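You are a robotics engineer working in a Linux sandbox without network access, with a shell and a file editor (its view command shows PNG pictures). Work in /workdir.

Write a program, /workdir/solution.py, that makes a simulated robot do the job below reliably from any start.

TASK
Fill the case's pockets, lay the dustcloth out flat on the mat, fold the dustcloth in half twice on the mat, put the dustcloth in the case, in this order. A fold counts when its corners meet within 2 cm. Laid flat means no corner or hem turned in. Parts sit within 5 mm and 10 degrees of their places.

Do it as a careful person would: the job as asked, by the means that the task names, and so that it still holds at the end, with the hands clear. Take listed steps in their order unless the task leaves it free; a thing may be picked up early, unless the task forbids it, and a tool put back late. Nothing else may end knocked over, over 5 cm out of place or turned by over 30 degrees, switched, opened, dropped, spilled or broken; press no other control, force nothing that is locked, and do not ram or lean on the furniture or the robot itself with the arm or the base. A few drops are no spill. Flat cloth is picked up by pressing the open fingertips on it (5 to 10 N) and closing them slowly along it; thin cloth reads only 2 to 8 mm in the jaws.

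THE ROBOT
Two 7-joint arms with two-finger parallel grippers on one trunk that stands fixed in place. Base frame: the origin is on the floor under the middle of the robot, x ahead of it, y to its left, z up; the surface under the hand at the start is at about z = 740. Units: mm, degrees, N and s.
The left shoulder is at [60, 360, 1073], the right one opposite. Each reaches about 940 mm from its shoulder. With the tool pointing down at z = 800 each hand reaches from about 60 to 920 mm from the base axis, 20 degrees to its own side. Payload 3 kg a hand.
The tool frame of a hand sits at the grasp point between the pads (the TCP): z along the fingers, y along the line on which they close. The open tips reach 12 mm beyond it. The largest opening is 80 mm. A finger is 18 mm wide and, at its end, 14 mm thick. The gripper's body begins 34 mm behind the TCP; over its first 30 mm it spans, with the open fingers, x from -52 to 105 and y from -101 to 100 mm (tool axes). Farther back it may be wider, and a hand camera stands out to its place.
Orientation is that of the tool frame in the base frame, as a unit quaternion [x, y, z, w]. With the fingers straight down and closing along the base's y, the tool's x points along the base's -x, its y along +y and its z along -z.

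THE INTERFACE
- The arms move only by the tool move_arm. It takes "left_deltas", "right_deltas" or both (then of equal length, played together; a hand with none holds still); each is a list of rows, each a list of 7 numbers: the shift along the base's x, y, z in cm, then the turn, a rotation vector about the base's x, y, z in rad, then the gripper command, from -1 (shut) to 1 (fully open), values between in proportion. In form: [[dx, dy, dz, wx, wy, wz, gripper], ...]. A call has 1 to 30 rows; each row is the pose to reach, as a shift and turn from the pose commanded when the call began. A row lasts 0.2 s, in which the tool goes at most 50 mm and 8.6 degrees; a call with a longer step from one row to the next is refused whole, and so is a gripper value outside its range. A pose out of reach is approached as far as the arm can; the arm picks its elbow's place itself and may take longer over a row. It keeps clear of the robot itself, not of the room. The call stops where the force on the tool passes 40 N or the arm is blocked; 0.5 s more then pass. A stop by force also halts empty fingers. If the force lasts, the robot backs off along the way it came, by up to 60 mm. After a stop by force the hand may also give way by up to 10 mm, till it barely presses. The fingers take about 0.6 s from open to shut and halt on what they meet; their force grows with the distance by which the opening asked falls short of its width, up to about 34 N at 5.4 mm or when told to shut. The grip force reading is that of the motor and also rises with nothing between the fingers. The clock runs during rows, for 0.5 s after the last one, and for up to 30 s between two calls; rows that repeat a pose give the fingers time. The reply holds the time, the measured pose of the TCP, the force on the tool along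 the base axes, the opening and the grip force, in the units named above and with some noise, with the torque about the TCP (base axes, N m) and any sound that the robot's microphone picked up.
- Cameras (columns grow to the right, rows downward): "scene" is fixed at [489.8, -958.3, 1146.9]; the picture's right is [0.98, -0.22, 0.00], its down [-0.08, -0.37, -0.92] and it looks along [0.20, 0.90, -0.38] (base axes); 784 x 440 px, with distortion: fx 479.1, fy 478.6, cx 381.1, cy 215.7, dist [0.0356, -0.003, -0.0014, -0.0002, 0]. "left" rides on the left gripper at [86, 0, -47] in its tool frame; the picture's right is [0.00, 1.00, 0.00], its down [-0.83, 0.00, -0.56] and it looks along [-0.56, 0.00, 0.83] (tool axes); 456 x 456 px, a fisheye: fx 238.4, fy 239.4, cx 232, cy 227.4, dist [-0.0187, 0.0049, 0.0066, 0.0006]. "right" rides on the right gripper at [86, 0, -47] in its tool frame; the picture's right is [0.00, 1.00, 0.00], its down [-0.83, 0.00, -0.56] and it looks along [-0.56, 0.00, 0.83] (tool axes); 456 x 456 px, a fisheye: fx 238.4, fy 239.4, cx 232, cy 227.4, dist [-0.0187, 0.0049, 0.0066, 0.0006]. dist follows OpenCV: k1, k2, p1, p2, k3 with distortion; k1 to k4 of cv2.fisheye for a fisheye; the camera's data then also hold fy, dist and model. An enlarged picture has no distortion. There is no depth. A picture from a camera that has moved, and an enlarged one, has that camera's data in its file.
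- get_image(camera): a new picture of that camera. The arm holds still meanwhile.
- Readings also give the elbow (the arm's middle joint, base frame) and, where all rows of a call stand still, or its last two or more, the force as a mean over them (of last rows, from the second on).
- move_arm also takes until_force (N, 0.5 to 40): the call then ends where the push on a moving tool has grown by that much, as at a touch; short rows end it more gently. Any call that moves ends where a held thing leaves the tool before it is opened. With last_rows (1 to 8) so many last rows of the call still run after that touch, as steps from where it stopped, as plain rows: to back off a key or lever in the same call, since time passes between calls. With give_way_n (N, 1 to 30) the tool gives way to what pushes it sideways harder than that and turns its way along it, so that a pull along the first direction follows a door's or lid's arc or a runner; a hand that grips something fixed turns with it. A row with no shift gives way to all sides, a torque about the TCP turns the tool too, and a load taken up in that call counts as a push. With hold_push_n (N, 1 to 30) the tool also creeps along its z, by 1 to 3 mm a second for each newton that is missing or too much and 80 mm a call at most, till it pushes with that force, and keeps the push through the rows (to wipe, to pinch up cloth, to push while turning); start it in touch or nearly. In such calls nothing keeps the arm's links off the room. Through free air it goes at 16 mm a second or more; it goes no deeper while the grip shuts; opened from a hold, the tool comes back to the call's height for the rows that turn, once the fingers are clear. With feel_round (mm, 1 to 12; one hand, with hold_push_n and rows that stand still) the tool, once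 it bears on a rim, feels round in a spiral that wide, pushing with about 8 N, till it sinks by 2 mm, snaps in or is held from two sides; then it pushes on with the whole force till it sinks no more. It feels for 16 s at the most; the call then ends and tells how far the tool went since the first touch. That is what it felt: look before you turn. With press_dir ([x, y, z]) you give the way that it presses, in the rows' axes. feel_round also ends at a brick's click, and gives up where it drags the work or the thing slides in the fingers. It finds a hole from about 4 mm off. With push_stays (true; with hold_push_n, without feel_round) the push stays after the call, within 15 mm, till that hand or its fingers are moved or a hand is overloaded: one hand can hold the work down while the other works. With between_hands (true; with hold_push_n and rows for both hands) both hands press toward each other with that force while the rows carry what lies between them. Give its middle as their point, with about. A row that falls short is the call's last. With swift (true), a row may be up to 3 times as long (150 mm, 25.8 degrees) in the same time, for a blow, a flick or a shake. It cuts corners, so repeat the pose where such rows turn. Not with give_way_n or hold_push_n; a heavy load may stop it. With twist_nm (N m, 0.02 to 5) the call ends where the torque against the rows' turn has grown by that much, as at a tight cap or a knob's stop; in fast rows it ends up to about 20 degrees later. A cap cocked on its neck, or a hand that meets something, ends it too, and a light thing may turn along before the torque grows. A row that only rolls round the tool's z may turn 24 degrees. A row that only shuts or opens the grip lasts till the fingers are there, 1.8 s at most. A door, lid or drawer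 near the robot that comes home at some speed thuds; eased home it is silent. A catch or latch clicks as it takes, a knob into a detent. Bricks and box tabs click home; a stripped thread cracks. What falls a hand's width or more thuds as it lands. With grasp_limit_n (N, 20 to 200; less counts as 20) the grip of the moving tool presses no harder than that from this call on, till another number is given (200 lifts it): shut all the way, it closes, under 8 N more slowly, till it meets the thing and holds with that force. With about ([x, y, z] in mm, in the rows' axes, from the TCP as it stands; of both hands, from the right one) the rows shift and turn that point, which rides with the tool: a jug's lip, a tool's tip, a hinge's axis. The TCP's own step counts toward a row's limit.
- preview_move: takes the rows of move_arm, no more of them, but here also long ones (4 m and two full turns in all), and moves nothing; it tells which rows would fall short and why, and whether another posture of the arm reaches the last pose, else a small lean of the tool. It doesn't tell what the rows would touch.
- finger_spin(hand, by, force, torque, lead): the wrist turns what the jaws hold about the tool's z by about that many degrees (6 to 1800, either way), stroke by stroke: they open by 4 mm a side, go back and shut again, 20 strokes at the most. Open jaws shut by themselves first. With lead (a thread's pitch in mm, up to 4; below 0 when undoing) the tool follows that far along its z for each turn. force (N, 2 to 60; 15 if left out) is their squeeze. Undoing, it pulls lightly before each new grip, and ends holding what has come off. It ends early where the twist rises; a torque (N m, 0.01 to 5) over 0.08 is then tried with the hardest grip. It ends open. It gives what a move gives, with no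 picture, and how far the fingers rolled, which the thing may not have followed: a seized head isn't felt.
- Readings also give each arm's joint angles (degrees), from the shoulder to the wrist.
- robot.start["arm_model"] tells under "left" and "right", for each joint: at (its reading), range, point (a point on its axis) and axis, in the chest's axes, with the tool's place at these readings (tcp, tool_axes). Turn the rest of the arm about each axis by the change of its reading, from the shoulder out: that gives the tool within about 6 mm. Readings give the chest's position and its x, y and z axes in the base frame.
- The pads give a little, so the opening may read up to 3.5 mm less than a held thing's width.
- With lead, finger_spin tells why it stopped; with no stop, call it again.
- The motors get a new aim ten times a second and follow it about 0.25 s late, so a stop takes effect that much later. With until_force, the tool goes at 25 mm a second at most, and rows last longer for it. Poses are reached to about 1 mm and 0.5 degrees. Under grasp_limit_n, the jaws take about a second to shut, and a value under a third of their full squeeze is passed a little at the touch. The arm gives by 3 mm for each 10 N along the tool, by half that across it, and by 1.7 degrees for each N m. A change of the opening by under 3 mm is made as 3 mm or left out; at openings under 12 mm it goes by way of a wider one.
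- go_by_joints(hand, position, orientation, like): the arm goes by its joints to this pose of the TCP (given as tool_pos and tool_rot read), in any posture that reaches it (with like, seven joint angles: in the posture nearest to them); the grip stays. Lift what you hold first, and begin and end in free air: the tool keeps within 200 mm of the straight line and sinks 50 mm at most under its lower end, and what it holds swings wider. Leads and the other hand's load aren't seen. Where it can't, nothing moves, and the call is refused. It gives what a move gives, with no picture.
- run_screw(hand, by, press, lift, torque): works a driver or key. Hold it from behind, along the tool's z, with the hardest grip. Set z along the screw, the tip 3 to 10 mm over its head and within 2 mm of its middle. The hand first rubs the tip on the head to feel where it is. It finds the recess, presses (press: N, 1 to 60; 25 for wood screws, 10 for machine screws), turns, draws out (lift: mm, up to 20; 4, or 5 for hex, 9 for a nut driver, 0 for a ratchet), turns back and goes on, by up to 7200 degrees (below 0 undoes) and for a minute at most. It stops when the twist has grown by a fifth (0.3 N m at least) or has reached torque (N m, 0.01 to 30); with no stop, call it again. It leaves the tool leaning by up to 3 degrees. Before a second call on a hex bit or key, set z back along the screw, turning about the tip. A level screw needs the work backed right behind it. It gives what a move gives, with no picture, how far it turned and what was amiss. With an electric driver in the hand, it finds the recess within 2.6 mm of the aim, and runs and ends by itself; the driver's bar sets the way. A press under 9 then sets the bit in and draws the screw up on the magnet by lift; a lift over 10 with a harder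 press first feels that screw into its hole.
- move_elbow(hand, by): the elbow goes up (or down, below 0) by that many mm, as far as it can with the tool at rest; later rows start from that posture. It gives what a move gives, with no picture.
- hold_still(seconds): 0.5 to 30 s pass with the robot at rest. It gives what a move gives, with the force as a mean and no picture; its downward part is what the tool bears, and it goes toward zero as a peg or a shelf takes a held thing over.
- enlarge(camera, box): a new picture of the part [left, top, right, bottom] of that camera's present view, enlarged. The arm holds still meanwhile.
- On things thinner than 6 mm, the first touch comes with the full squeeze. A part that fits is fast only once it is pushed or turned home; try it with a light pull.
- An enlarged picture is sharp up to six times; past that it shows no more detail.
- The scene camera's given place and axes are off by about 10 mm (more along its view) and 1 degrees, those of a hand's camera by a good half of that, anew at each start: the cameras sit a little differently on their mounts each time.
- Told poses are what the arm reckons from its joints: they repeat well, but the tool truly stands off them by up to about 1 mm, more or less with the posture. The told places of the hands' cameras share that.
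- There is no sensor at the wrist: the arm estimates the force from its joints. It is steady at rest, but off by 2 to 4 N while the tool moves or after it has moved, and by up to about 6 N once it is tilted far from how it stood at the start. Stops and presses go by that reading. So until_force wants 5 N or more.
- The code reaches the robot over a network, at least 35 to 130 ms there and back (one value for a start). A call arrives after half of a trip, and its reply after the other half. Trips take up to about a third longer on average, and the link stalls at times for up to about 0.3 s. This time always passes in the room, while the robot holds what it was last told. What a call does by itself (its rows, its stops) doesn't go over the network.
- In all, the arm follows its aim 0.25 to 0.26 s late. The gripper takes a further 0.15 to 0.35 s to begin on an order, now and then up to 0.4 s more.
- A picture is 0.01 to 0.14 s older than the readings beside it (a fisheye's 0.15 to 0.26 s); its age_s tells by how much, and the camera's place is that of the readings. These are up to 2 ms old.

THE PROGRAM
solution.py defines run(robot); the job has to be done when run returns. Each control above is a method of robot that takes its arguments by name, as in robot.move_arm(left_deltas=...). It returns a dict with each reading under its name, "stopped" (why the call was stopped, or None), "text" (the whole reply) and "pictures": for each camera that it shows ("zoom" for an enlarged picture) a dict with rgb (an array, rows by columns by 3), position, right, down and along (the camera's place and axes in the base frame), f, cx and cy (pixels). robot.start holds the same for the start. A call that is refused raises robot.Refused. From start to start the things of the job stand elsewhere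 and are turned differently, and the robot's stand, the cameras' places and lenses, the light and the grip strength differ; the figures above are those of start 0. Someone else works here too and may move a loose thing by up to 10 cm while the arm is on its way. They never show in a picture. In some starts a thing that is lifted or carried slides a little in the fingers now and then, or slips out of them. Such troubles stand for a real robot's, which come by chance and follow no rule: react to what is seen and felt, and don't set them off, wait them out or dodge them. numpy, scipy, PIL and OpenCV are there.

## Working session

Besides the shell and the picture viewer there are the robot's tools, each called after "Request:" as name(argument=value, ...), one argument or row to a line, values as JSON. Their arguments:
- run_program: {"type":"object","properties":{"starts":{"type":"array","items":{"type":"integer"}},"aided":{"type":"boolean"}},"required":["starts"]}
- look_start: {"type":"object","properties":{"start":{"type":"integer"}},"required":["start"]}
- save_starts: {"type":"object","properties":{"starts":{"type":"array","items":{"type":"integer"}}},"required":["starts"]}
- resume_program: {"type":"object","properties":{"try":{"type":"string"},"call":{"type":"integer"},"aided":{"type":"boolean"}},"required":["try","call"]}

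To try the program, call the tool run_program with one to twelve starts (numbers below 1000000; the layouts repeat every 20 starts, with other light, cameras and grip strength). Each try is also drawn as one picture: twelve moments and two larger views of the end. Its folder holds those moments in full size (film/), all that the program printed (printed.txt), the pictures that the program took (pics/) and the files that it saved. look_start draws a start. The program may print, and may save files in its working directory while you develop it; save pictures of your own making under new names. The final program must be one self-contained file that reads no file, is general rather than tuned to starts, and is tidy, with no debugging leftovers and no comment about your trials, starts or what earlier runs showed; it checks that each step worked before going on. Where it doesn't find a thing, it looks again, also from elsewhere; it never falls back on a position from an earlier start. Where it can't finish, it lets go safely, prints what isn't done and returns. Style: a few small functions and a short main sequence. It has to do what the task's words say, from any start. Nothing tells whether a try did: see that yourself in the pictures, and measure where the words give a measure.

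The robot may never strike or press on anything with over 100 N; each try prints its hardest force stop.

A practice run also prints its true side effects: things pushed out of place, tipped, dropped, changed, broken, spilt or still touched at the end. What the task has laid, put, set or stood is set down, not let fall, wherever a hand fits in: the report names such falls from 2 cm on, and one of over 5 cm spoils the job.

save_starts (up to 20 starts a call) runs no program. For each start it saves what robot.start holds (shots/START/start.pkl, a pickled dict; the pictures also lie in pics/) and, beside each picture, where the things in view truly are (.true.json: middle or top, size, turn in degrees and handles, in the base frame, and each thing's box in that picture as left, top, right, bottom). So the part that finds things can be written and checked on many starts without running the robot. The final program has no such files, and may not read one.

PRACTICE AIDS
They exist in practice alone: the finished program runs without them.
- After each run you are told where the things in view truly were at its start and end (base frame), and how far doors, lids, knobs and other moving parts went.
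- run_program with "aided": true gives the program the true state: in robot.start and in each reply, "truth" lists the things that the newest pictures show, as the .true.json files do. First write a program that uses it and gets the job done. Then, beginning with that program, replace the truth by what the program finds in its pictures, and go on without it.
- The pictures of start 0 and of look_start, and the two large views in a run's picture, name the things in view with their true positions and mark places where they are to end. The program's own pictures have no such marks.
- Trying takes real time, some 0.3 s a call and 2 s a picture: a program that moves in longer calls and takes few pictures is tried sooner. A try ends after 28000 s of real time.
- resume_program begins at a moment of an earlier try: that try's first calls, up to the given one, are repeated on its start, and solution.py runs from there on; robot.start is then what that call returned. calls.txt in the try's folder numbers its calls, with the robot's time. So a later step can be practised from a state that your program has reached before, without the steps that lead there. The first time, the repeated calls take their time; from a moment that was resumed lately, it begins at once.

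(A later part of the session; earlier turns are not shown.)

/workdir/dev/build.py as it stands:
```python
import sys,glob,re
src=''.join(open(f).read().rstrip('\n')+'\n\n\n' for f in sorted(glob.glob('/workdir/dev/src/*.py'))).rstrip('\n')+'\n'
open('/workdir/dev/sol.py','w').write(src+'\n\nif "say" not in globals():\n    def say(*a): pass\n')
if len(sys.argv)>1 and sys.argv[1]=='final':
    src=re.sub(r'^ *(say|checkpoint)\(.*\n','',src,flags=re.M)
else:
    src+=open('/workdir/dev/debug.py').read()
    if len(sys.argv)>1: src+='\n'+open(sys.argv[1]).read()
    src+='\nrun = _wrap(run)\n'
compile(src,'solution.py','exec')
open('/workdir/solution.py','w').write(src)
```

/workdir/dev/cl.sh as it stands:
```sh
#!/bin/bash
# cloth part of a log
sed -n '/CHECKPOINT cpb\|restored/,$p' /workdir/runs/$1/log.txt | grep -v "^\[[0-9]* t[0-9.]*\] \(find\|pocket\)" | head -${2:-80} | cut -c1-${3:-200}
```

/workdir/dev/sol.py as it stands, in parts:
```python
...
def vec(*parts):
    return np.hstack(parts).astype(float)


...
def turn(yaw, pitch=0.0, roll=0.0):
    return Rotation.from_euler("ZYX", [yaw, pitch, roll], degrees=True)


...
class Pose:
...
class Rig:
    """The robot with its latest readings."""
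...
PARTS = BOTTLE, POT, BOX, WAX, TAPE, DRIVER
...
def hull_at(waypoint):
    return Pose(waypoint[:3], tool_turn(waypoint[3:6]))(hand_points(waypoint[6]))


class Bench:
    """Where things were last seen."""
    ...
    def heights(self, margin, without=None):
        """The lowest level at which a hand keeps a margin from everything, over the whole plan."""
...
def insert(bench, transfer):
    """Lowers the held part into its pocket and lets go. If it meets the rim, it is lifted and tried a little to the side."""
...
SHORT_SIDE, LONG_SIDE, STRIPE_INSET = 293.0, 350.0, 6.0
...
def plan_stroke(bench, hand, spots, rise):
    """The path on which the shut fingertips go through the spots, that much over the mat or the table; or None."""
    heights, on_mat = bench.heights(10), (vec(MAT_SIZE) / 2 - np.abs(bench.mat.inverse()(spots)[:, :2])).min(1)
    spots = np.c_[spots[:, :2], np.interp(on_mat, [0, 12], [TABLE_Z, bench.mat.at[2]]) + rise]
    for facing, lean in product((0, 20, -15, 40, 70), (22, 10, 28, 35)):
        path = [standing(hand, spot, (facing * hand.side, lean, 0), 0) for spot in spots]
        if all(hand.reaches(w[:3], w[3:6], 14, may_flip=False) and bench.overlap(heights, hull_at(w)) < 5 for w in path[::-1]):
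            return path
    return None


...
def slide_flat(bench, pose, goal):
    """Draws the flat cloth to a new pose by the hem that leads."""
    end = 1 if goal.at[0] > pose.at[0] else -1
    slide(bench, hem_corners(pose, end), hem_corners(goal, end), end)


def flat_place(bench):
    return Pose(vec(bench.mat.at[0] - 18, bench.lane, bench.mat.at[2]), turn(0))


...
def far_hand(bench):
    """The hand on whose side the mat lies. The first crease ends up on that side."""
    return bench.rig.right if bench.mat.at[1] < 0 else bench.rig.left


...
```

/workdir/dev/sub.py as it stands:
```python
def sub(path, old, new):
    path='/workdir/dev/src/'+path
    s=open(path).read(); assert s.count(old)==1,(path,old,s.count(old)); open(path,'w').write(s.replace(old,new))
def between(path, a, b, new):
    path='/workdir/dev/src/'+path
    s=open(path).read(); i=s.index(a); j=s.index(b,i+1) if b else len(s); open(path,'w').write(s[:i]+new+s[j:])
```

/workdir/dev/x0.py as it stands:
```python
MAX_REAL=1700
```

Request:
run_program(
  starts=[20,22,23,24,25,26,31,32,33,34,36,39],
  aided=true,
)

```text
start 20: the program crashed; ended at 1057 s after 468 calls; force stops 0; side effects: dust cloth is still touched; picture: runs/146_start20/film.png
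truly, at the start (base frame, mm): grease pot middle [825.0, -180.0, 763.0], turned -66.0 degrees; thread lock bottle middle [665.0, -58.0, 782.0], turned 82.0 degrees; tape roll middle [706.0, 16.0, 754.0], turned 122.0 degrees; wax stick middle [729.0, -178.0, 773.0], turned 35.0 degrees; bit box middle [864.0, -99.0, 756.0], turned 4.0 degrees; short screwdriver middle [653.0, -189.0, 756.0], turned -157.0 degrees; dustcloth middle [688.0, 325.0, 758.0], its own corners [[596.0, 330.0, 741.0], [684.0, 242.0, 741.0], [751.0, 238.0, 741.0], [733.0, 454.0, 741.0]], 28% lying open; mat top [745.0, -50.0, 742.0], turned -90.0 degrees; case top [676.0, -410.0, 744.0], turned -90.0 degrees; blue kit case middle [750.0, -410.0, 763.0], turned -90.0 degrees
truly, at the end (base frame, mm): grease pot middle [889.0, -326.0, 793.0], turned -114.0 degrees; thread lock bottle middle [895.0, -398.0, 812.0], turned 58.0 degrees; tape roll middle [814.0, -333.0, 784.0], turned -119.0 degrees; wax stick middle [814.0, -404.0, 803.0], turned 10.0 degrees; bit box middle [813.0, -481.0, 786.0], turned -90.0 degrees; short screwdriver middle [892.0, -481.0, 794.0], turned 140.0 degrees; dustcloth middle [636.0, -43.0, 749.0], its own corners [[630.0, -271.0, 753.0], [757.0, 2.0, 743.0], [597.0, 180.0, 763.0], [729.0, -92.0, 743.0]], 39% lying open; mat top [745.0, -50.0, 742.0], turned -90.0 degrees; case top [676.0, -410.0, 744.0], turned -90.0 degrees; blue kit case middle [750.0, -410.0, 763.0], turned -90.0 degrees; leaflet middle [1107.0, -102.0, 873.0], turned -91.0 degrees
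dev limit

start 22: the program ran to its end; ended at 940 s after 448 calls; force stops 0; side effects: none; picture: runs/146_start22/film.png
truly, at the start (base frame, mm): grease pot middle [569.0, -9.0, 763.0], turned -73.0 degrees; thread lock bottle middle [814.0, -138.0, 782.0], turned 134.0 degrees; tape roll middle [686.0, 84.0, 754.0], turned 114.0 degrees; wax stick middle [644.0, -12.0, 773.0], turned -165.0 degrees; bit box middle [802.0, 19.0, 756.0], turned 44.0 degrees; short screwdriver middle [641.0, -147.0, 756.0], turned -140.0 degrees; dustcloth middle [740.0, 330.0, 760.0], its own corners [[664.0, 384.0, 742.0], [701.0, 263.0, 742.0], [727.0, 242.0, 749.0], [851.0, 407.0, 741.0]], 25% lying open; mat top [745.0, -50.0, 742.0], turned -90.0 degrees; case top [676.0, -410.0, 744.0], turned -90.0 degrees
truly, at the end (base frame, mm): grease pot middle [889.0, -325.0, 793.0], turned -124.0 degrees; thread lock bottle middle [895.0, -398.0, 812.0], turned 111.0 degrees; tape roll middle [814.0, -332.0, 784.0], turned 64.0 degrees; wax stick middle [814.0, -403.0, 803.0], turned 149.0 degrees; bit box middle [815.0, -481.0, 786.0], turned -90.0 degrees; short screwdriver middle [892.0, -480.0, 794.0], turned 138.0 degrees; dustcloth middle [719.0, -33.0, 743.0], its own corners [[863.0, 148.0, 743.0], [871.0, -205.0, 748.0], [579.0, -211.0, 745.0], [567.0, 138.0, 743.0]], 100% lying open; mat top [745.0, -50.0, 742.0], turned -90.0 degrees; case top [676.0, -410.0, 744.0], turned -90.0 degrees; blue kit case middle [750.0, -410.0, 763.0], turned -90.0 degrees
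Not done: the dustcloth is not folded and in the case (the dustcloth is not folded and in the case).

start 23: the program ran to its end; ended at 825 s after 410 calls; force stops 0; side effects: none; picture: runs/146_start23/film.png
truly, at the start (base frame, mm): grease pot middle [860.0, -196.0, 763.0], turned -108.0 degrees; thread lock bottle middle [654.0, 113.0, 782.0], turned -171.0 degrees; tape roll middle [772.0, -125.0, 754.0], turned -140.0 degrees; wax stick middle [701.0, -183.0, 773.0], turned -90.0 degrees; bit box middle [622.0, 34.0, 756.0], turned 163.0 degrees; short screwdriver middle [733.0, 13.0, 756.0], turned 178.0 degrees; dustcloth middle [698.0, 352.0, 761.0], its own corners [[609.0, 356.0, 741.0], [687.0, 277.0, 742.0], [727.0, 260.0, 741.0], [761.0, 471.0, 742.0]], 24% lying open; mat top [745.0, -50.0, 742.0], turned -90.0 degrees; case top [676.0, -410.0, 744.0], turned -90.0 degrees
truly, at the end (base frame, mm): grease pot middle [888.0, -326.0, 793.0], turned -139.0 degrees; thread lock bottle middle [895.0, -399.0, 812.0], turned 148.0 degrees; tape roll middle [816.0, -333.0, 784.0], turned -15.0 degrees; wax stick middle [814.0, -404.0, 803.0], turned -125.0 degrees; bit box middle [814.0, -483.0, 786.0], turned 89.0 degrees; short screwdriver middle [892.0, -481.0, 794.0], turned 140.0 degrees; dustcloth middle [727.0, -26.0, 744.0], its own corners [[587.0, 152.0, 749.0], [585.0, -201.0, 743.0], [867.0, -205.0, 743.0], [857.0, 123.0, 754.0]], 95% lying open; mat top [745.0, -50.0, 742.0], turned -90.0 degrees; case top [676.0, -410.0, 744.0], turned -90.0 degrees; blue kit case middle [750.0, -410.0, 763.0], turned -90.0 degrees
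Not done: the dustcloth is not folded and in the case (the dustcloth is not folded and in the case).

start 24: the program ran to its end; ended at 615 s after 320 calls; force stops 0; side effects: none; picture: runs/146_start24/film.png
truly, at the start (base frame, mm): grease pot middle [625.0, 47.0, 763.0], turned 94.0 degrees; thread lock bottle middle [718.0, 119.0, 782.0], turned 86.0 degrees; tape roll middle [808.0, -160.0, 754.0], turned -58.0 degrees; wax stick middle [802.0, 55.0, 773.0], turned -166.0 degrees; bit box middle [664.0, -173.0, 756.0], turned 96.0 degrees; short screwdriver middle [761.0, -34.0, 756.0], turned -142.0 degrees; dustcloth middle [804.0, 258.0, 764.0], its own corners [[733.0, 298.0, 741.0], [778.0, 188.0, 740.0], [819.0, 167.0, 741.0], [877.0, 369.0, 743.0]], 24% lying open; mat top [745.0, -50.0, 742.0], turned -90.0 degrees; case top [676.0, -410.0, 744.0], turned -90.0 degrees
truly, at the end (base frame, mm): grease pot middle [889.0, -326.0, 793.0], turned 44.0 degrees; thread lock bottle middle [895.0, -400.0, 812.0], turned 52.0 degrees; tape roll middle [813.0, -333.0, 784.0], turned -88.0 degrees; wax stick middle [813.0, -406.0, 803.0], turned 149.0 degrees; bit box middle [812.0, -483.0, 786.0], turned 90.0 degrees; short screwdriver middle [891.0, -481.0, 794.0], turned 140.0 degrees; dustcloth middle [725.0, -31.0, 743.0], its own corners [[874.0, 146.0, 743.0], [873.0, -202.0, 756.0], [584.0, -214.0, 743.0], [576.0, 140.0, 743.0]], 99% lying open; mat top [745.0, -50.0, 742.0], turned -90.0 degrees; case top [676.0, -410.0, 744.0], turned -90.0 degrees; blue kit case middle [750.0, -410.0, 763.0], turned -90.0 degrees
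Not done: the dustcloth is not folded and in the case (the dustcloth is not folded and in the case).

start 25: the program ran to its end; ended at 647 s after 329 calls; force stops 0; side effects: none; picture: runs/146_start25/film.png
truly, at the start (base frame, mm): grease pot middle [825.0, -181.0, 763.0], turned 37.0 degrees; thread lock bottle middle [814.0, -59.0, 782.0], turned 137.0 degrees; tape roll middle [739.0, -116.0, 754.0], turned -124.0 degrees; wax stick middle [650.0, 56.0, 773.0], turned -39.0 degrees; bit box middle [764.0, 38.0, 756.0], turned 165.0 degrees; short screwdriver middle [652.0, -92.0, 756.0], turned -166.0 degrees; dustcloth middle [678.0, 293.0, 761.0], its own corners [[592.0, 311.0, 741.0], [665.0, 205.0, 741.0], [695.0, 200.0, 741.0], [727.0, 407.0, 763.0]], 22% lying open; mat top [745.0, -50.0, 742.0], turned -90.0 degrees; case top [676.0, -410.0, 744.0], turned -90.0 degrees; blue kit case middle [750.0, -410.0, 763.0], turned -90.0 degrees
truly, at the end (base frame, mm): grease pot middle [888.0, -327.0, 793.0], turned 1.0 degrees; thread lock bottle middle [895.0, -398.0, 812.0], turned 110.0 degrees; tape roll middle [812.0, -333.0, 784.0], turned -109.0 degrees; wax stick middle [813.0, -405.0, 803.0], turned -94.0 degrees; bit box middle [812.0, -483.0, 786.0], turned 90.0 degrees; short screwdriver middle [891.0, -480.0, 794.0], turned 140.0 degrees; dustcloth middle [720.0, -28.0, 743.0], its own corners [[873.0, -206.0, 745.0], [867.0, 149.0, 743.0], [572.0, 146.0, 746.0], [579.0, -201.0, 752.0]], 100% lying open; mat top [745.0, -50.0, 742.0], turned -90.0 degrees; case top [676.0, -410.0, 744.0], turned -90.0 degrees; blue kit case middle [750.0, -410.0, 763.0], turned -90.0 degrees
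Not done: the dustcloth is not folded and in the case (the dustcloth is not folded and in the case).

start 26: the program crashed; ended at 1043 s after 447 calls; force stops 0; side effects: dust cloth is still touched; picture: runs/146_start26/film.png
truly, at the start (base frame, mm): grease pot middle [594.0, -171.0, 763.0], turned 162.0 degrees; thread lock bottle middle [871.0, -150.0, 782.0], turned -91.0 degrees; tape roll middle [693.0, 76.0, 754.0], turned 87.0 degrees; wax stick middle [816.0, -7.0, 773.0], turned 95.0 degrees; bit box middle [779.0, -149.0, 756.0], turned -94.0 degrees; short screwdriver middle [686.0, -51.0, 756.0], turned -143.0 degrees; dustcloth middle [698.0, 323.0, 762.0], its own corners [[623.0, 350.0, 741.0], [699.0, 256.0, 742.0], [743.0, 237.0, 741.0], [730.0, 416.0, 741.0]], 20% lying open; mat top [745.0, -50.0, 742.0], turned -90.0 degrees; case top [676.0, -410.0, 744.0], turned -90.0 degrees; blue kit case middle [750.0, -410.0, 763.0], turned -90.0 degrees
truly, at the end (base frame, mm): grease pot middle [889.0, -326.0, 793.0], turned 125.0 degrees; thread lock bottle middle [894.0, -399.0, 812.0], turned -103.0 degrees; tape roll middle [814.0, -333.0, 784.0], turned 37.0 degrees; wax stick middle [813.0, -404.0, 803.0], turned 60.0 degrees; bit box middle [813.0, -481.0, 786.0], turned -90.0 degrees; short screwdriver middle [891.0, -481.0, 794.0], turned 140.0 degrees; dustcloth middle [782.0, 26.0, 757.0], its own corners [[831.0, 78.0, 794.0], [808.0, -28.0, 747.0], [890.0, 77.0, 743.0], [603.0, -31.0, 761.0]], 25% lying open; mat top [745.0, -50.0, 742.0], turned -90.0 degrees; case top [676.0, -410.0, 744.0], turned -90.0 degrees; blue kit case middle [750.0, -410.0, 763.0], turned -90.0 degrees; leaflet middle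 [1084.0, -106.0, 873.0], turned -82.0 degrees
dev limit

start 31: the program ran to its end; ended at 666 s after 347 calls; force stops 0; side effects: none; picture: runs/146_start31/film.png
truly, at the start (base frame, mm): grease pot middle [776.0, 33.0, 763.0], turned 27.0 degrees; thread lock bottle middle [861.0, 14.0, 782.0], turned -142.0 degrees; tape roll middle [741.0, 109.0, 754.0], turned -172.0 degrees; wax stick middle [812.0, 191.0, 773.0], turned 12.0 degrees; bit box middle [784.0, -101.0, 756.0], turned 19.0 degrees; short screwdriver middle [687.0, 9.0, 756.0], turned -172.0 degrees; dustcloth middle [796.0, 403.0, 764.0], its own corners [[728.0, 447.0, 741.0], [775.0, 338.0, 742.0], [814.0, 303.0, 741.0], [883.0, 503.0, 743.0]], 24% lying open; mat top [745.0, 50.0, 742.0], turned -90.0 degrees; case top [676.0, -310.0, 744.0], turned -90.0 degrees; blue kit case middle [750.0, -310.0, 763.0], turned -90.0 degrees
truly, at the end (base frame, mm): grease pot middle [889.0, -226.0, 793.0], turned -12.0 degrees; thread lock bottle middle [894.0, -299.0, 812.0], turned -177.0 degrees; tape roll middle [813.0, -233.0, 784.0], turned 168.0 degrees; wax stick middle [813.0, -305.0, 803.0], turned -74.0 degrees; bit box middle [815.0, -382.0, 786.0], turned -90.0 degrees; short screwdriver middle [891.0, -381.0, 794.0], turned 150.0 degrees; dustcloth middle [717.0, 73.0, 743.0], its own corners [[861.0, -103.0, 743.0], [872.0, 245.0, 743.0], [578.0, 253.0, 748.0], [567.0, -98.0, 747.0]], 100% lying open; mat top [745.0, 50.0, 742.0], turned -90.0 degrees; case top [676.0, -310.0, 744.0], turned -90.0 degrees; blue kit case middle [750.0, -310.0, 763.0], turned -90.0 degrees
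Not done: the dustcloth is not folded and in the case (the dustcloth is not folded and in the case).

start 32: the program ran to its end; ended at 665 s after 388 calls; force stops 0; side effects: none; picture: runs/146_start32/film.png
truly, at the start (base frame, mm): grease pot middle [727.0, 166.0, 763.0], turned -126.0 degrees; thread lock bottle middle [637.0, -39.0, 782.0], turned -123.0 degrees; tape roll middle [849.0, 38.0, 754.0], turned -93.0 degrees; wax stick middle [774.0, -89.0, 773.0], turned -175.0 degrees; bit box middle [755.0, -14.0, 756.0], turned -149.0 degrees; short screwdriver middle [621.0, 51.0, 756.0], turned -164.0 degrees; dustcloth middle [701.0, 410.0, 762.0], its own corners [[626.0, 455.0, 741.0], [653.0, 343.0, 741.0], [681.0, 325.0, 741.0], [818.0, 493.0, 744.0]], 23% lying open; mat top [745.0, 50.0, 742.0], turned -90.0 degrees; case top [676.0, -310.0, 744.0], turned -90.0 degrees
truly, at the end (base frame, mm): grease pot middle [888.0, -225.0, 793.0], turned 178.0 degrees; thread lock bottle middle [894.0, -299.0, 812.0], turned 172.0 degrees; tape roll middle [713.0, -237.0, 771.0], turned -14.0 degrees; wax stick middle [815.0, -303.0, 803.0], turned 87.0 degrees; bit box middle [815.0, -381.0, 786.0], turned -90.0 degrees; short screwdriver middle [893.0, -380.0, 794.0], turned 158.0 degrees; dustcloth middle [701.0, 410.0, 762.0], its own corners [[626.0, 455.0, 741.0], [653.0, 343.0, 741.0], [681.0, 325.0, 741.0], [818.0, 493.0, 744.0]], 23% lying open; mat top [745.0, 50.0, 742.0], turned -90.0 degrees; case top [676.0, -310.0, 744.0], turned -90.0 degrees; blue kit case middle [750.0, -310.0, 763.0], turned -90.0 degrees
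Not done: the pockets are not filled and the dustcloth is not stowed (not in its pocket: tape roll).

start 33: the program ran to its end; ended at 700 s after 359 calls; force stops 0; side effects: none; picture: runs/146_start33/film.png
truly, at the start (base frame, mm): grease pot middle [825.0, -168.0, 763.0], turned 49.0 degrees; thread lock bottle middle [839.0, -82.0, 782.0], turned 87.0 degrees; tape roll middle [693.0, 4.0, 754.0], turned -10.0 degrees; wax stick middle [766.0, 7.0, 773.0], turned -156.0 degrees; bit box middle [781.0, 79.0, 756.0], turned -27.0 degrees; short screwdriver middle [731.0, -144.0, 756.0], turned -144.0 degrees; dustcloth middle [715.0, 290.0, 762.0], its own corners [[643.0, 332.0, 741.0], [690.0, 220.0, 742.0], [734.0, 194.0, 741.0], [816.0, 373.0, 742.0]], 23% lying open; mat top [745.0, -50.0, 742.0], turned -90.0 degrees; case top [676.0, -410.0, 744.0], turned -90.0 degrees; blue kit case middle [750.0, -410.0, 763.0], turned -90.0 degrees
truly, at the end (base frame, mm): grease pot middle [888.0, -326.0, 793.0], turned 23.0 degrees; thread lock bottle middle [894.0, -399.0, 812.0], turned 65.0 degrees; tape roll middle [813.0, -333.0, 784.0], turned -45.0 degrees; wax stick middle [814.0, -403.0, 803.0], turned 155.0 degrees; bit box middle [814.0, -483.0, 786.0], turned 90.0 degrees; short screwdriver middle [892.0, -481.0, 794.0], turned 145.0 degrees; dustcloth middle [722.0, -31.0, 743.0], its own corners [[576.0, -207.0, 747.0], [578.0, 143.0, 746.0], [872.0, 145.0, 750.0], [868.0, -206.0, 752.0]], 97% lying open; mat top [745.0, -50.0, 742.0], turned -90.0 degrees; case top [676.0, -410.0, 744.0], turned -90.0 degrees; blue kit case middle [750.0, -410.0, 763.0], turned -90.0 degrees
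Not done: the dustcloth is not folded and in the case (the dustcloth is not folded and in the case).

start 34: the program ran to its end; ended at 654 s after 331 calls; force stops 0; side effects: none; picture: runs/146_start34/film.png
truly, at the start (base frame, mm): grease pot middle [832.0, -146.0, 763.0], turned -79.0 degrees; thread lock bottle middle [784.0, -69.0, 782.0], turned -90.0 degrees; tape roll middle [662.0, -171.0, 754.0], turned -167.0 degrees; wax stick middle [758.0, -171.0, 773.0], turned 11.0 degrees; bit box middle [721.0, -24.0, 756.0], turned 109.0 degrees; short screwdriver middle [629.0, -74.0, 756.0], turned -166.0 degrees; dustcloth middle [715.0, 302.0, 762.0], its own corners [[632.0, 352.0, 741.0], [668.0, 225.0, 741.0], [698.0, 205.0, 741.0], [822.0, 391.0, 742.0]], 24% lying open; mat top [745.0, -50.0, 742.0], turned -90.0 degrees; case top [676.0, -410.0, 744.0], turned -90.0 degrees; blue kit case middle [750.0, -410.0, 763.0], turned -90.0 degrees
truly, at the end (base frame, mm): grease pot middle [888.0, -326.0, 793.0], turned -124.0 degrees; thread lock bottle middle [894.0, -398.0, 812.0], turned -133.0 degrees; tape roll middle [815.0, -332.0, 784.0], turned -178.0 degrees; wax stick middle [813.0, -404.0, 803.0], turned -14.0 degrees; bit box middle [814.0, -483.0, 786.0], turned 91.0 degrees; short screwdriver middle [891.0, -481.0, 794.0], turned 140.0 degrees; dustcloth middle [718.0, -34.0, 743.0], its own corners [[577.0, -216.0, 743.0], [567.0, 135.0, 747.0], [863.0, 150.0, 743.0], [873.0, -206.0, 744.0]], 100% lying open; mat top [745.0, -50.0, 742.0], turned -90.0 degrees; case top [676.0, -410.0, 744.0], turned -90.0 degrees; blue kit case middle [750.0, -410.0, 763.0], turned -90.0 degrees
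Not done: the dustcloth is not folded and in the case (the dustcloth is not folded and in the case).

start 36: the program ran to its end; ended at 619 s after 323 calls; force stops 0; side effects: none; picture: runs/146_start36/film.png
truly, at the start (base frame, mm): grease pot middle [765.0, -193.0, 763.0], turned -176.0 degrees; thread lock bottle middle [660.0, 95.0, 782.0], turned -53.0 degrees; tape roll middle [635.0, -174.0, 754.0], turned -78.0 degrees; wax stick middle [595.0, 92.0, 773.0], turned 14.0 degrees; bit box middle [732.0, -62.0, 756.0], turned -48.0 degrees; short screwdriver middle [627.0, -57.0, 756.0], turned -172.0 degrees; dustcloth middle [814.0, 305.0, 762.0], its own corners [[759.0, 356.0, 741.0], [772.0, 250.0, 742.0], [803.0, 207.0, 741.0], [917.0, 368.0, 743.0]], 23% lying open; mat top [745.0, -50.0, 742.0], turned -90.0 degrees; case top [676.0, -410.0, 744.0], turned -90.0 degrees; blue kit case middle [750.0, -410.0, 763.0], turned -90.0 degrees
truly, at the end (base frame, mm): grease pot middle [888.0, -325.0, 793.0], turned 150.0 degrees; thread lock bottle middle [895.0, -398.0, 812.0], turned 172.0 degrees; tape roll middle [814.0, -332.0, 784.0], turned -107.0 degrees; wax stick middle [813.0, -404.0, 803.0], turned -45.0 degrees; bit box middle [813.0, -483.0, 786.0], turned -89.0 degrees; short screwdriver middle [892.0, -480.0, 794.0], turned 140.0 degrees; dustcloth middle [718.0, -30.0, 743.0], its own corners [[874.0, -203.0, 744.0], [864.0, 146.0, 743.0], [569.0, 144.0, 746.0], [579.0, -207.0, 747.0]], 99% lying open; mat top [745.0, -50.0, 742.0], turned -90.0 degrees; case top [676.0, -410.0, 744.0], turned -90.0 degrees; blue kit case middle [750.0, -410.0, 763.0], turned -90.0 degrees
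Not done: the dustcloth is not folded and in the case (the dustcloth is not folded and in the case).

start 39: the program ran to its end; ended at 650 s after 338 calls; force stops 0; side effects: none; picture: runs/146_start39/film.png
truly, at the start (base frame, mm): grease pot middle [697.0, -166.0, 763.0], turned 133.0 degrees; thread lock bottle middle [789.0, -207.0, 782.0], turned -163.0 degrees; tape roll middle [721.0, -29.0, 754.0], turned -164.0 degrees; wax stick middle [872.0, -144.0, 773.0], turned 144.0 degrees; bit box middle [636.0, 165.0, 756.0], turned 24.0 degrees; short screwdriver middle [635.0, -70.0, 756.0], turned -166.0 degrees; dustcloth middle [754.0, 326.0, 760.0], its own corners [[674.0, 356.0, 741.0], [741.0, 252.0, 742.0], [777.0, 234.0, 741.0], [826.0, 442.0, 742.0]], 24% lying open; mat top [745.0, -50.0, 742.0], turned -90.0 degrees; case top [676.0, -410.0, 744.0], turned -90.0 degrees; blue kit case middle [750.0, -410.0, 763.0], turned -90.0 degrees
truly, at the end (base frame, mm): grease pot middle [889.0, -326.0, 793.0], turned 108.0 degrees; thread lock bottle middle [894.0, -399.0, 812.0], turned -167.0 degrees; tape roll middle [814.0, -332.0, 784.0], turned 171.0 degrees; wax stick middle [814.0, -404.0, 803.0], turned 134.0 degrees; bit box middle [815.0, -483.0, 786.0], turned -90.0 degrees; short screwdriver middle [893.0, -481.0, 794.0], turned 140.0 degrees; dustcloth middle [718.0, -29.0, 743.0], its own corners [[569.0, 148.0, 744.0], [573.0, -204.0, 743.0], [870.0, -206.0, 743.0], [867.0, 146.0, 743.0]], 99% lying open; mat top [745.0, -50.0, 742.0], turned -90.0 degrees; case top [676.0, -410.0, 744.0], turned -90.0 degrees; blue kit case middle [750.0, -410.0, 763.0], turned -90.0 degrees
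Not done: the dustcloth is not folded and in the case (the dustcloth is not folded and in the case).
```

```bash
cd /workdir; dev/cl.sh 146_start39 70 220; for s in 20 22 23 24 25 26 31 33 34 36; do echo == $s; grep "mishap" runs/146_start$s/log.txt | cut -c1-120 | head -12; done
```

```text
[188 t282.7] CHECKPOINT cpb 188
[189 t284.2] elbow left -42.9 [-11.5 -28.9  14.5 145.2   7.9  63.3  -2.3]
[193 t291.8] cloth [766.9 333.8 743. ] 25 ([[674, 356, 741], [741, 252, 742], [777, 234, 741], [826, 442, 742]], 0.24, [124, 160, 175, 40, 208, 214])
[193 t291.8] corners [ 2.4 -0.   7.1 36.7]
[193 t291.8] flat? 107.1 [909.  294.8 743. ] 36.4 294.0
[194 t293.6] grasp ('left', array([705., 349., 134.,   0.]))
[197 t303.1] touch False 1.9
[199 t315.4] shut 9 ('left', 4.1)
[207 t333.8] cloth [670.2 189.2 743. ] 31 ([[661, 354, 780], [618, 136, 746], [748, 28, 749], [619, 208, 744]], 0.29, [225, 339, 156, 169, 72, 222])
[207 t333.8] tail [748.2  30.2 -65.1 299.7   0.7] [ 574.6  136.4 -142.4  206.7    0.6]
[209 t340.4] grasp ('left', array([735.,  58., 115.,   0.]))
[212 t346.9] touch True 3.3
[214 t353.4] shut 0 ('left', 2.3)
[222 t370.5] cloth [681.8 167.4 743. ] 42 ([[733, -21, 743], [581, 149, 766], [682, 293, 781], [617, 91, 743]], 0.42, [229, 320, 161, 177, 72, 216])
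[222 t370.5] tail [732.6 -20.6 -96.4 346.5   0.9] [786.   36.4 -15.5 306.6   0.4]
[224 t377.1] grasp ('left', array([ 736.,   10., -116.,    0.]))
[227 t387.2] touch False 3.4
[229 t397.5] shut 9 ('left', 2.3)
[238 t418.5] cloth [655.6  90.5 743. ] 38 ([[670, 347, 775], [682, 65, 743], [669, -111, 743], [689, 122, 743]], 0.37, [284, 459, 228, 176, 57, 234])
[238 t418.5] tail [ 668.9 -111.   -83.5  430.9    0.9] [ 584.5  -37.5 -154.6  367.5    0.4]
[238 t418.5] grasp ('right', array([665., -80., -83.,   0.]))
[241 t426.9] touch False 3.9
[243 t437.2] shut 9 ('right', 2.6)
[246 t446.5] stretch 400.3 447.9 2.3 2.6
[255 t462.6] cloth [643.9 -31.7 743. ] 43 ([[611, 214, 750], [760, -60, 750], [563, -248, 748], [751, 22, 743]], 0.43, [312, 464, 238, 272, 83, 329])
[255 t462.6] corners [ 3.  -5.4  7.5  2.2]
[255 t462.6] flat? 135.0 [546.8 -51.2 743. ] -53.0 53.4
[255 t462.6] hem [608.1 213. ] [760.  -60.7] 0.6 313.0 1 True
[255 t462.6] hem [750.   22.6] [ 559.1 -249.1] 0.7 332.1 1 True
[255 t462.6] grasp ('left', array([719.,  32.,  54.,   0.])) ('right', array([ 570., -220., -110.,    0.]))
[258 t472.2] touch False 3.3
[260 t482.5] shut 9 ('left', 2.3)
[261 t484.6] touch True 2.4
[263 t496.1] shut 0 ('right', 2.3)
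[266 t504.0] stretch 292.8 315.0 2.3 2.3
[272 t517.7] cloth [729.6 -14.9 743. ] 87 ([[595, 162, 751], [616, -180, 743], [877, -203, 758], [868, 132, 743]], 0.85, [343, 461, 275, 262, 401, 335])
[272 t517.7] corners [-1.5 -2.5  7.2 -2.1]
[272 t517.7] flat? 27.8 [732.7 -17.2 743. ] -1.5 5.1
[272 t517.7] hem [592. 164.] [ 613.1 -178.8] 1.0 343.4 2 True
[272 t517.7] hem [860.  144.6] [ 882.2 -208.7] 0.9 354.0 1 True
[272 t517.7] grasp ('left', array([623., 146.,  90.,   0.])) ('right', array([ 642., -163.,  -81.,    0.]))
[275 t526.0] touch False 3.5 3.7
[277 t536.5] shut 9 ('left', 2.3) ('right', 2.3)
[280 t543.8] stretch 308.8 318.4 2.3 2.3
[286 t558.5] cloth [628.2 -39.7 743. ] 68 ([[522, 128, 638], [528, -211, 657], [738, -210, 743], [719, 137, 743]], 0.7, [340, 415, 223, 227, 406, 348])
[286 t558.5] stroke [714. 126. 869. 134.   0.  22.] [ 732. -200.  868. -197.  -40.   22.]
[292 t573.6] cloth [716.7 -28.  743. ] 102 ([[569, 148, 744], [573, -204, 743], [870, -206, 743], [867, 146, 743]], 0.99, [352, 465, 298, 297, 457, 352])
[292 t573.6] corners [0.3 1.2 0.4 1.3]
[292 t573.6] flat? 5.1 [716.5 -28.9 743. ] 0.3 -3.0
[293 t575.2] CHECKPOINT cpflat 293
[293 t575.2] mishap the cloth's corners are out of reach
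[301 t588.4] cloth [715.9 -27.8 743. ] 102 ([[569, 148, 744], [573, -204, 743], [870, -206, 743], [867, 146, 743]], 0.99, [352, 465, 298, 297, 457, 352])
[301 t588.4] corners [ 1.3  1.3 -1.5  0.5]
[301 t588.4] flat? 5.6 [715.8 -28.9 743. ] 0.4 -1.7
[302 t589.9] CHECKPOINT cpflat 302
[302 t589.9] mishap the cloth's corners are out of reach
[310 t603.3] cloth [716.3 -27.8 743. ] 102 ([[569, 148, 744], [573, -204, 743], [870, -206, 743], [867, 146, 743]], 0.99, [352, 465, 298, 297, 457, 352])
[310 t603.3] corners [ 1.3 -0.2  0.9 -0.5]
[310 t603.3] flat? 5.5 [716.1 -28.9 743. ] 0.4 -1.9
[311 t604.9] CHECKPOINT cpflat 311
[311 t604.9] mishap the cloth's corners are out of reach
[319 t617.9] cloth [716.5 -28.3 743. ] 102 ([[569, 148, 744], [573, -204, 743], [870, -206, 743], [867, 146, 743]], 0.99, [352, 465, 298, 297, 457, 352])
[319 t617.9] corners [-0.5 -1.5  1.3  0.9]
[319 t617.9] flat? 5.5 [716.3 -29.2 743. ] 0.3 -2.3
[320 t619.5] CHECKPOINT cpflat 320
[320 t619.5] mishap the cloth's corners are out of reach
[328 t632.8] cloth [716.5 -28.2 743. ] 102 ([[569, 148, 744], [573, -204, 743], [870, -206, 743], [867, 146, 743]], 0.99, [352, 465, 298, 297, 457, 352])
[328 t632.8] corners [-0.5  2.7 -0.5 -0.4]
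[328 t632.8] flat? 5.4 [716.4 -29.3 743. ] 0.4 -2.5
[329 t634.4] CHECKPOINT cpflat 329
== 20
[247 t467.3] mishap the cloth would not be pinched
== 22
[356 t735.4] mishap the cloth's corners are out of reach
[385 t808.2] mishap the cloth's corners are out of reach
[394 t823.2] mishap the cloth's corners are out of reach
[430 t910.4] mishap the cloth's corners are out of reach
[439 t925.2] mishap the cloth's corners are out of reach
== 23
[365 t752.1] mishap the cloth's corners are out of reach
[374 t766.8] mishap the cloth's corners are out of reach
[383 t781.2] mishap the cloth's corners are out of reach
[392 t795.6] mishap the cloth's corners are out of reach
[401 t810.1] mishap the cloth's corners are out of reach
== 24
[275 t539.0] mishap the cloth's corners are out of reach
[284 t554.0] mishap the cloth's corners are out of reach
[293 t568.8] mishap the cloth's corners are out of reach
[302 t584.0] mishap the cloth's corners are out of reach
[311 t599.4] mishap the cloth's corners are out of reach
== 25
[264 t513.9] mishap the cloth's corners are out of reach
[273 t528.8] mishap the cloth's corners are out of reach
[302 t601.0] mishap the cloth's corners are out of reach
[311 t616.3] mishap the cloth's corners are out of reach
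[320 t631.3] mishap the cloth's corners are out of reach
== 26
[304 t637.5] mishap stopped in row 16 (right hand): the held thing left the tool; the commanded pose is now the measured
[387 t864.2] mishap stopped in row 11 (right hand): the held thing left the tool; the commanded pose is now the measured
[433 t1003.7] mishap stopped in row 22 (right hand): the held thing left the tool; the commanded pose is now the measure
== 31
[302 t588.7] mishap the cloth's corners are out of reach
[311 t603.6] mishap the cloth's corners are out of reach
[320 t619.2] mishap the cloth's corners are out of reach
[329 t634.4] mishap the cloth's corners are out of reach
[338 t649.6] mishap the cloth's corners are out of reach
== 33
[314 t623.2] mishap the cloth's corners are out of reach
[323 t638.3] mishap the cloth's corners are out of reach
[332 t653.4] mishap the cloth's corners are out of reach
[341 t669.0] mishap the cloth's corners are out of reach
[350 t683.9] mishap the cloth's corners are out of reach
== 34
[286 t576.9] mishap the cloth's corners are out of reach
[295 t593.0] mishap the cloth's corners are out of reach
[304 t608.4] mishap the cloth's corners are out of reach
[313 t623.7] mishap the cloth's corners are out of reach
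[322 t638.6] mishap the cloth's corners are out of reach
== 36
[278 t543.9] mishap the cloth's corners are out of reach
[287 t558.9] mishap the cloth's corners are out of reach
[296 t573.8] mishap the cloth's corners are out of reach
[305 t588.4] mishap the cloth's corners are out of reach
[314 t603.0] mishap the cloth's corners are out of reach
```

```bash
cd /workdir && cat dev/src/30_bench.py; ls dev/*.py; ls runs/146_start39/*.pkl; grep -n "def hull_at" -A12 dev/src/*.py
```

```text
# ---------------------------------------------------------------- the bench

def hand_points(opening):
    """Points on the outside of a hand, in its tool frame."""
    fingers = [lattice([-9, 0, 9], [side * (opening / 2 + out)], [z])
               for side in (1, -1) for out, z in ((0, 12), (7, 12), (14, 12), (14, -8), (21, -20), (28, -30))]
    across = np.linspace(-100, 100, 26)
    return np.vstack([*fingers, lattice([-22, -11, 0, 11, 22], across, [-34]), lattice([-32, 32], across, [-60, -80, -100]),
                      lattice([-52, -40], [-16, 0, 16], [-35, -55, -78]), lattice([70, 88, 105], [-15, 0, 15], [-34, -50]),
                      rings((45, -110), (45, -150), (50, -200)), rings((45, -110), sides=12) - [45, 45, 0]])


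def hull_at(waypoint):
    return Pose(waypoint[:3], tool_turn(waypoint[3:6]))(hand_points(waypoint[6]))


class Bench:
    """Where things were last seen."""

    plan = Plan(vec(780, 0, TABLE_Z), 390, 780, 3)

    def __init__(self, rig):
        self.rig, self.mat, self.case, self.parts = rig, None, None, {}
        self.edge_x, self.wall_y, self.cloth, self.shifts = None, None, None, []

    @property
    def lane(self):
        """The y along which the cloth is spread: on the mat, but a little away from the case."""
        return self.mat.at[1] + 20

    @property
    def foam_z(self):
        return self.case.at[2] + CASE_SIZE[2]

    def place_case(self, case):
        """Notes the case's new pose; the parts that stand in it have gone along."""
        for part, pose in self.parts.items():
            if self.floor(pose.at) > self.mat.at[2]:
                self.parts[part] = case * self.case.inverse() * pose
        self.case = case

    def pocket(self, part):
        return self.case * Pose(vec(part.pocket_at, CASE_SIZE[2]), turn(0))

    def floor(self, point):
        """The level of the mat, the bay's floor or the foam under a point."""
        x, y, _ = self.case.inverse()(point)
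        if abs(x) > CASE_SIZE[0] / 2 or abs(y) > CASE_SIZE[1] / 2:
            return self.mat.at[2]
        return self.foam_z if x > BAY_MIDDLE[0] + BAY_SIZE[0] / 2 else self.case(BAY_MIDDLE)[2]

    def heights(self, margin, without=None):
        """The lowest level at which a hand keeps a margin from everything, over the whole plan."""
        heights = np.full(self.plan.shape, self.mat.at[2] + 1)
        leaflet = self.mat.at[2] + 1.3 * (self.plan.points[..., 0] - self.mat.at[0] - MAT_SIZE[0] / 2 - 15)
        case, bay = (self.plan.footprint(self.case(box)) for box in (block(*CASE_SIZE), block(*BAY_SIZE, 0) + BAY_MIDDLE))
        tops = [(case, self.case(BAY_MIDDLE)[2] + 1), (case & ~bay, self.foam_z + 1.5), (self.plan.points[..., 1] > self.wall_y, 1500)]
        for part, pose in self.parts.items():
            if part is not without:
                tops.append((self.plan.footprint(pose(part.body)), pose(part.body)[:, 2].max() + margin * 0.7))
        for footprint, top in tops:
            heights = np.maximum(heights, top * grown(footprint, margin / self.plan.cell))
        return np.maximum(heights, leaflet)

    def overlap(self, heights, points):
        """By how much the points would have to rise to be clear of the heights."""
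        return (self.plan.read(heights, points) - points[:, 2]).max()

    def travel(self, hand, goal, load=NO_LOAD, without=None):
        """Takes a hand and its load to a waypoint, or as far down to it as is clear, and no higher than need be."""
        hand.mend_posture()
        heights, points = self.heights(15, without), np.vstack([hand_points(max(hand.reading("width"), goal[6])), load])
        way = np.linspace(hand.here, goal, 25)
        floors = np.array([w[2] + 10 + self.overlap(heights, Pose(w[:3], tool_turn(w[3:6]))(points)) for w in way])
        arch = np.minimum(np.maximum.accumulate(floors), np.maximum.accumulate(floors[::-1])[::-1])
        way[:, 2] = np.maximum(np.linspace(*np.maximum(way[:, 2], floors)[[0, -1]], 25), maximum_filter1d(arch, 9))
        way[1:, 6] = goal[6]
        self.rig.move({hand: [*way[::4], vec(goal[:2], max(goal[2], floors[-1]), goal[3:])]})


def parking(hand):
    return hand.waypoint(vec(450, 330 * hand.side, 1080), (180, 0, 0), FULL_OPENING)


def first_look(bench):
    """Finds the mat and the case, and from the mat's grey the colour cast of each camera."""
    rig = bench.rig
    rig.move({hand: [hand.toward(vec(hand.pose.at[:2], max(hand.pose.at[2], 1000)), opening=FULL_OPENING)] for hand in rig.hands})
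    for x, shift, z in ((600, 0, 1100), (620, -120, 1150), (620, 120, 1150), (540, 0, 1200)):
        rig.move({hand: [hand.waypoint(vec(x, 230 * hand.side + shift, z), (180, 0, 0))] for hand in rig.hands})
        views = {hand: hand.look() for hand in rig.hands}
        bench.mat = find_mat(views[rig.right]) or find_mat(views[rig.left])
        if bench.mat:
            spots = bench.mat(lattice(range(-150, 150, 5), range(-180, 180, 5), [0]))
            for hand, view in views.items():
                hand.grey = view.grey = np.median(view.sample(spots[None])[0][view.clear(spots)], 0).astype(np.float32)
            bench.case = find_case(views[rig.right])
            if bench.case:
                return
    raise Trouble("the mat and the case were not found")


def calibrate(bench):
    """Measures how the hand cameras sit, from views of the bench at several places and attitudes."""
    rig, middle = bench.rig, bench.mat.at + 20 * UP
    views = {hand: [] for hand in rig.hands}
    for distance in (250, 290):
        for x, y, facing, lean in ((20, -110, 180, 0), (20, 110, 180, 0), (-90, 0, 180, 10), (0, 0, 90, -12),
                                   (-90, 0, 80, 30), (30, 100, 28, 5), (30, -110, 10, 5), (70, 0, 10, 38)):
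            rig.move({hand: [hand.gazing(middle + [x, y + 290 * hand.side, 0], distance, (facing * hand.side, lean, 0))]
                      for hand in rig.hands})
            for hand in rig.hands:
                views[hand].append(hand.look())
        mounts = [fit_mount(views[hand], Plan(middle + [80, 290 * hand.side, 0], 340, 400, 1.0)) for hand in rig.hands]
        say("mounts", *[m if m is None else vec(m[:3], np.degrees(m[3:]) * 10) for m in mounts])
        if all(mount is not None for mount in mounts):
            rig.left.mount, rig.right.mount = mounts
            return views
    raise Trouble("the hand cameras could not be calibrated")


def survey(bench, hand, target, distance=350):
    bench.travel(hand, hand.gazing(target, distance, (10 * hand.side, 12, 0)))
    return hand.look()


def measure_table(bench):
    """Finds the table's front edge and its end at the wall, and the mat's place more exactly."""
    rig = bench.rig
    for shift in (0, -40, 40):
        rig.move({hand: [hand.gazing(vec(670, bench.mat.at[1] + y + shift, TABLE_Z), 380, (0, 20, 0))]
                  for hand, y in ((rig.left, 340), (rig.right, -10))})
        right_view, left_view = rig.right.look(), rig.left.look()
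        bench.mat = find_mat(right_view) or bench.mat
        front, side = (vec(bench.mat(spot)[:2], TABLE_Z) for spot in ([-170, 0, 0], [-40, 200, 0]))
        to_edge, to_wall = find_table_end(right_view, front, 180), find_table_end(left_view, side + [0, 250, 0], 90)
        say("table", bench.mat.at, to_edge and front[0] - to_edge, to_wall and side[1] + 250 + to_wall)
        if to_edge and to_wall:
            bench.edge_x, bench.wall_y = front[0] - to_edge, side[1] + 250 + to_wall
            return
    raise Trouble("the table's edges were not found")
dev/build.py
dev/cam.py
dev/casefit.py
dev/cs.py
dev/cv.py
dev/debug.py
dev/ear.py
dev/ik.py
dev/layouts.py
dev/lib.py
dev/mc_drop.py
dev/multi.py
dev/pk.py
dev/plan.py
dev/shear.py
dev/sheet.py
dev/simparts.py
dev/simparts2.py
dev/sol.py
dev/stag.py
dev/sub.py
dev/x0.py
dev/x1.py
dev/x2.py
dev/x3.py
dev/x4.py
dev/x5.py
dev/x6.py
dev/x7.py
dev/x8.py
dev/xp.py
runs/146_start39/cpa_42.pkl
runs/146_start39/cpb_188.pkl
runs/146_start39/cpflat_293.pkl
runs/146_start39/cpflat_302.pkl
runs/146_start39/cpflat_311.pkl
runs/146_start39/cpflat_320.pkl
runs/146_start39/cpflat_329.pkl
runs/146_start39/shots.pkl
dev/src/30_bench.py:13:def hull_at(waypoint):
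dev/src/30_bench.py-14-    return Pose(waypoint[:3], tool_turn(waypoint[3:6]))(hand_points(waypoint[6]))
dev/src/30_bench.py-15-
dev/src/30_bench.py-16-
dev/src/30_bench.py-17-class Bench:
dev/src/30_bench.py-18-    """Where things were last seen."""
dev/src/30_bench.py-19-
dev/src/30_bench.py-20-    plan = Plan(vec(780, 0, TABLE_Z), 390, 780, 3)
dev/src/30_bench.py-21-
dev/src/30_bench.py-22-    def __init__(self, rig):
dev/src/30_bench.py-23-        self.rig, self.mat, self.case, self.parts = rig, None, None, {}
dev/src/30_bench.py-24-        self.edge_x, self.wall_y, self.cloth, self.shifts = None, None, None, []
dev/src/30_bench.py-25-
```

```bash
cd /workdir && python3 - <<'EOF'
import sys; sys.path.insert(0,'dev')
from sub import *
sub('60_flat.py','''    spots = np.c_[spots[:, :2], np.interp(''','''    heights[heights <= bench.mat.at[2] + 1] = 0
    spots = np.c_[spots[:, :2], np.interp(''')
sub('60_flat.py','hull_at(w)) < 5 for','hull_at(w)) < 4 for')
EOF
python3 dev/build.py dev/x0.py
cat > dev/off.py <<'EOF'
import sys,pickle,glob; sys.path.insert(0,'/workdir/dev')
import sol; from sol import *
np.set_printoptions(suppress=True,precision=1,linewidth=200)
class R:
    Refused=Exception
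    start={'chest position':[0,0,1073]}
def load(f):
    s=pickle.load(open(f,'rb')); b=Bench(Rig(R())); P=lambda a: Pose(a[0],Rotation.from_quat(a[1]))
    b.mat,b.case=P(s['mat']),P(s['case']); b.parts={p:P(s['parts'][p.name]) for p in PARTS if p.name in s['parts']}
    b.edge_x,b.wall_y=s['table']; return b
if __name__=='__main__':
    sol.stroke=lambda rig,paths: print('   ',[p and vec(p[0][:2],p[-1][:3],p[0][3:5]).round().tolist() for p in paths.values()])
    for st in (39,31,22,24):
        b=load(sorted(glob.glob(f'runs/146_start{st}/cpflat*'))[0]); print(st,b.mat.at,b.edge_x)
        for dx,dy,yaw in ((0,0,0),(-10,-5,3),(8,5,-3)):
            pose=Pose(flat_place(b).at+[dx-10,dy,0],turn(yaw))
            goal=Pose(vec(b.edge_x-7+SHORT_SIDE/2,b.mat.at[1]+10*far_hand(b).side,0),turn(0))
            slide_flat(b,pose,Pose(goal.at+0.1*(goal.at-pose.at),goal.rot))
EOF
python3 dev/off.py
```

```text
39 [745. -50. 742.] 531.0
    [[595.0, 125.0, 544.0, 94.0, 751.0, 0.0, 10.0], [595.0, -187.0, 544.0, -222.0, 751.0, -20.0, 10.0]]
    [[576.0, 112.0, 545.0, 94.0, 751.0, 0.0, 10.0], [594.0, -200.0, 545.0, -222.0, 751.0, -20.0, 10.0]]
    [[613.0, 137.0, 543.0, 94.0, 751.0, 0.0, 10.0], [594.0, -172.0, 543.0, -220.0, 751.0, -0.0, 10.0]]
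31 [745.  52. 742.] 530.5
    [[595.0, 227.0, 544.0, 218.0, 751.0, 0.0, 10.0], [595.0, -83.0, 544.0, -96.0, 751.0, -0.0, 10.0]]
    [[576.0, 214.0, 545.0, 218.0, 751.0, 0.0, 10.0], [591.0, -97.0, 541.0, -97.0, 752.0, -20.0, 22.0]]
    [[613.0, 239.0, 543.0, 218.0, 751.0, 0.0, 10.0], [594.0, -70.0, 543.0, -96.0, 751.0, 0.0, 10.0]]
22 [745. -50. 742.] 531.0
    [[595.0, 125.0, 544.0, 94.0, 751.0, 0.0, 10.0], [595.0, -187.0, 544.0, -222.0, 751.0, -20.0, 10.0]]
    [[576.0, 112.0, 545.0, 94.0, 751.0, 0.0, 10.0], [594.0, -200.0, 545.0, -222.0, 751.0, -20.0, 10.0]]
    [[613.0, 137.0, 543.0, 94.0, 751.0, 0.0, 10.0], [594.0, -172.0, 543.0, -220.0, 751.0, -0.0, 10.0]]
24 [745. -50. 742.] 529.5
    [[595.0, 125.0, 542.0, 94.0, 751.0, 0.0, 10.0], [595.0, -187.0, 542.0, -222.0, 751.0, -20.0, 10.0]]
    [[576.0, 112.0, 543.0, 94.0, 751.0, 0.0, 10.0], [594.0, -200.0, 543.0, -222.0, 751.0, -20.0, 10.0]]
    [[613.0, 137.0, 542.0, 94.0, 751.0, 0.0, 10.0], [594.0, -172.0, 542.0, -220.0, 751.0, -0.0, 10.0]]
```

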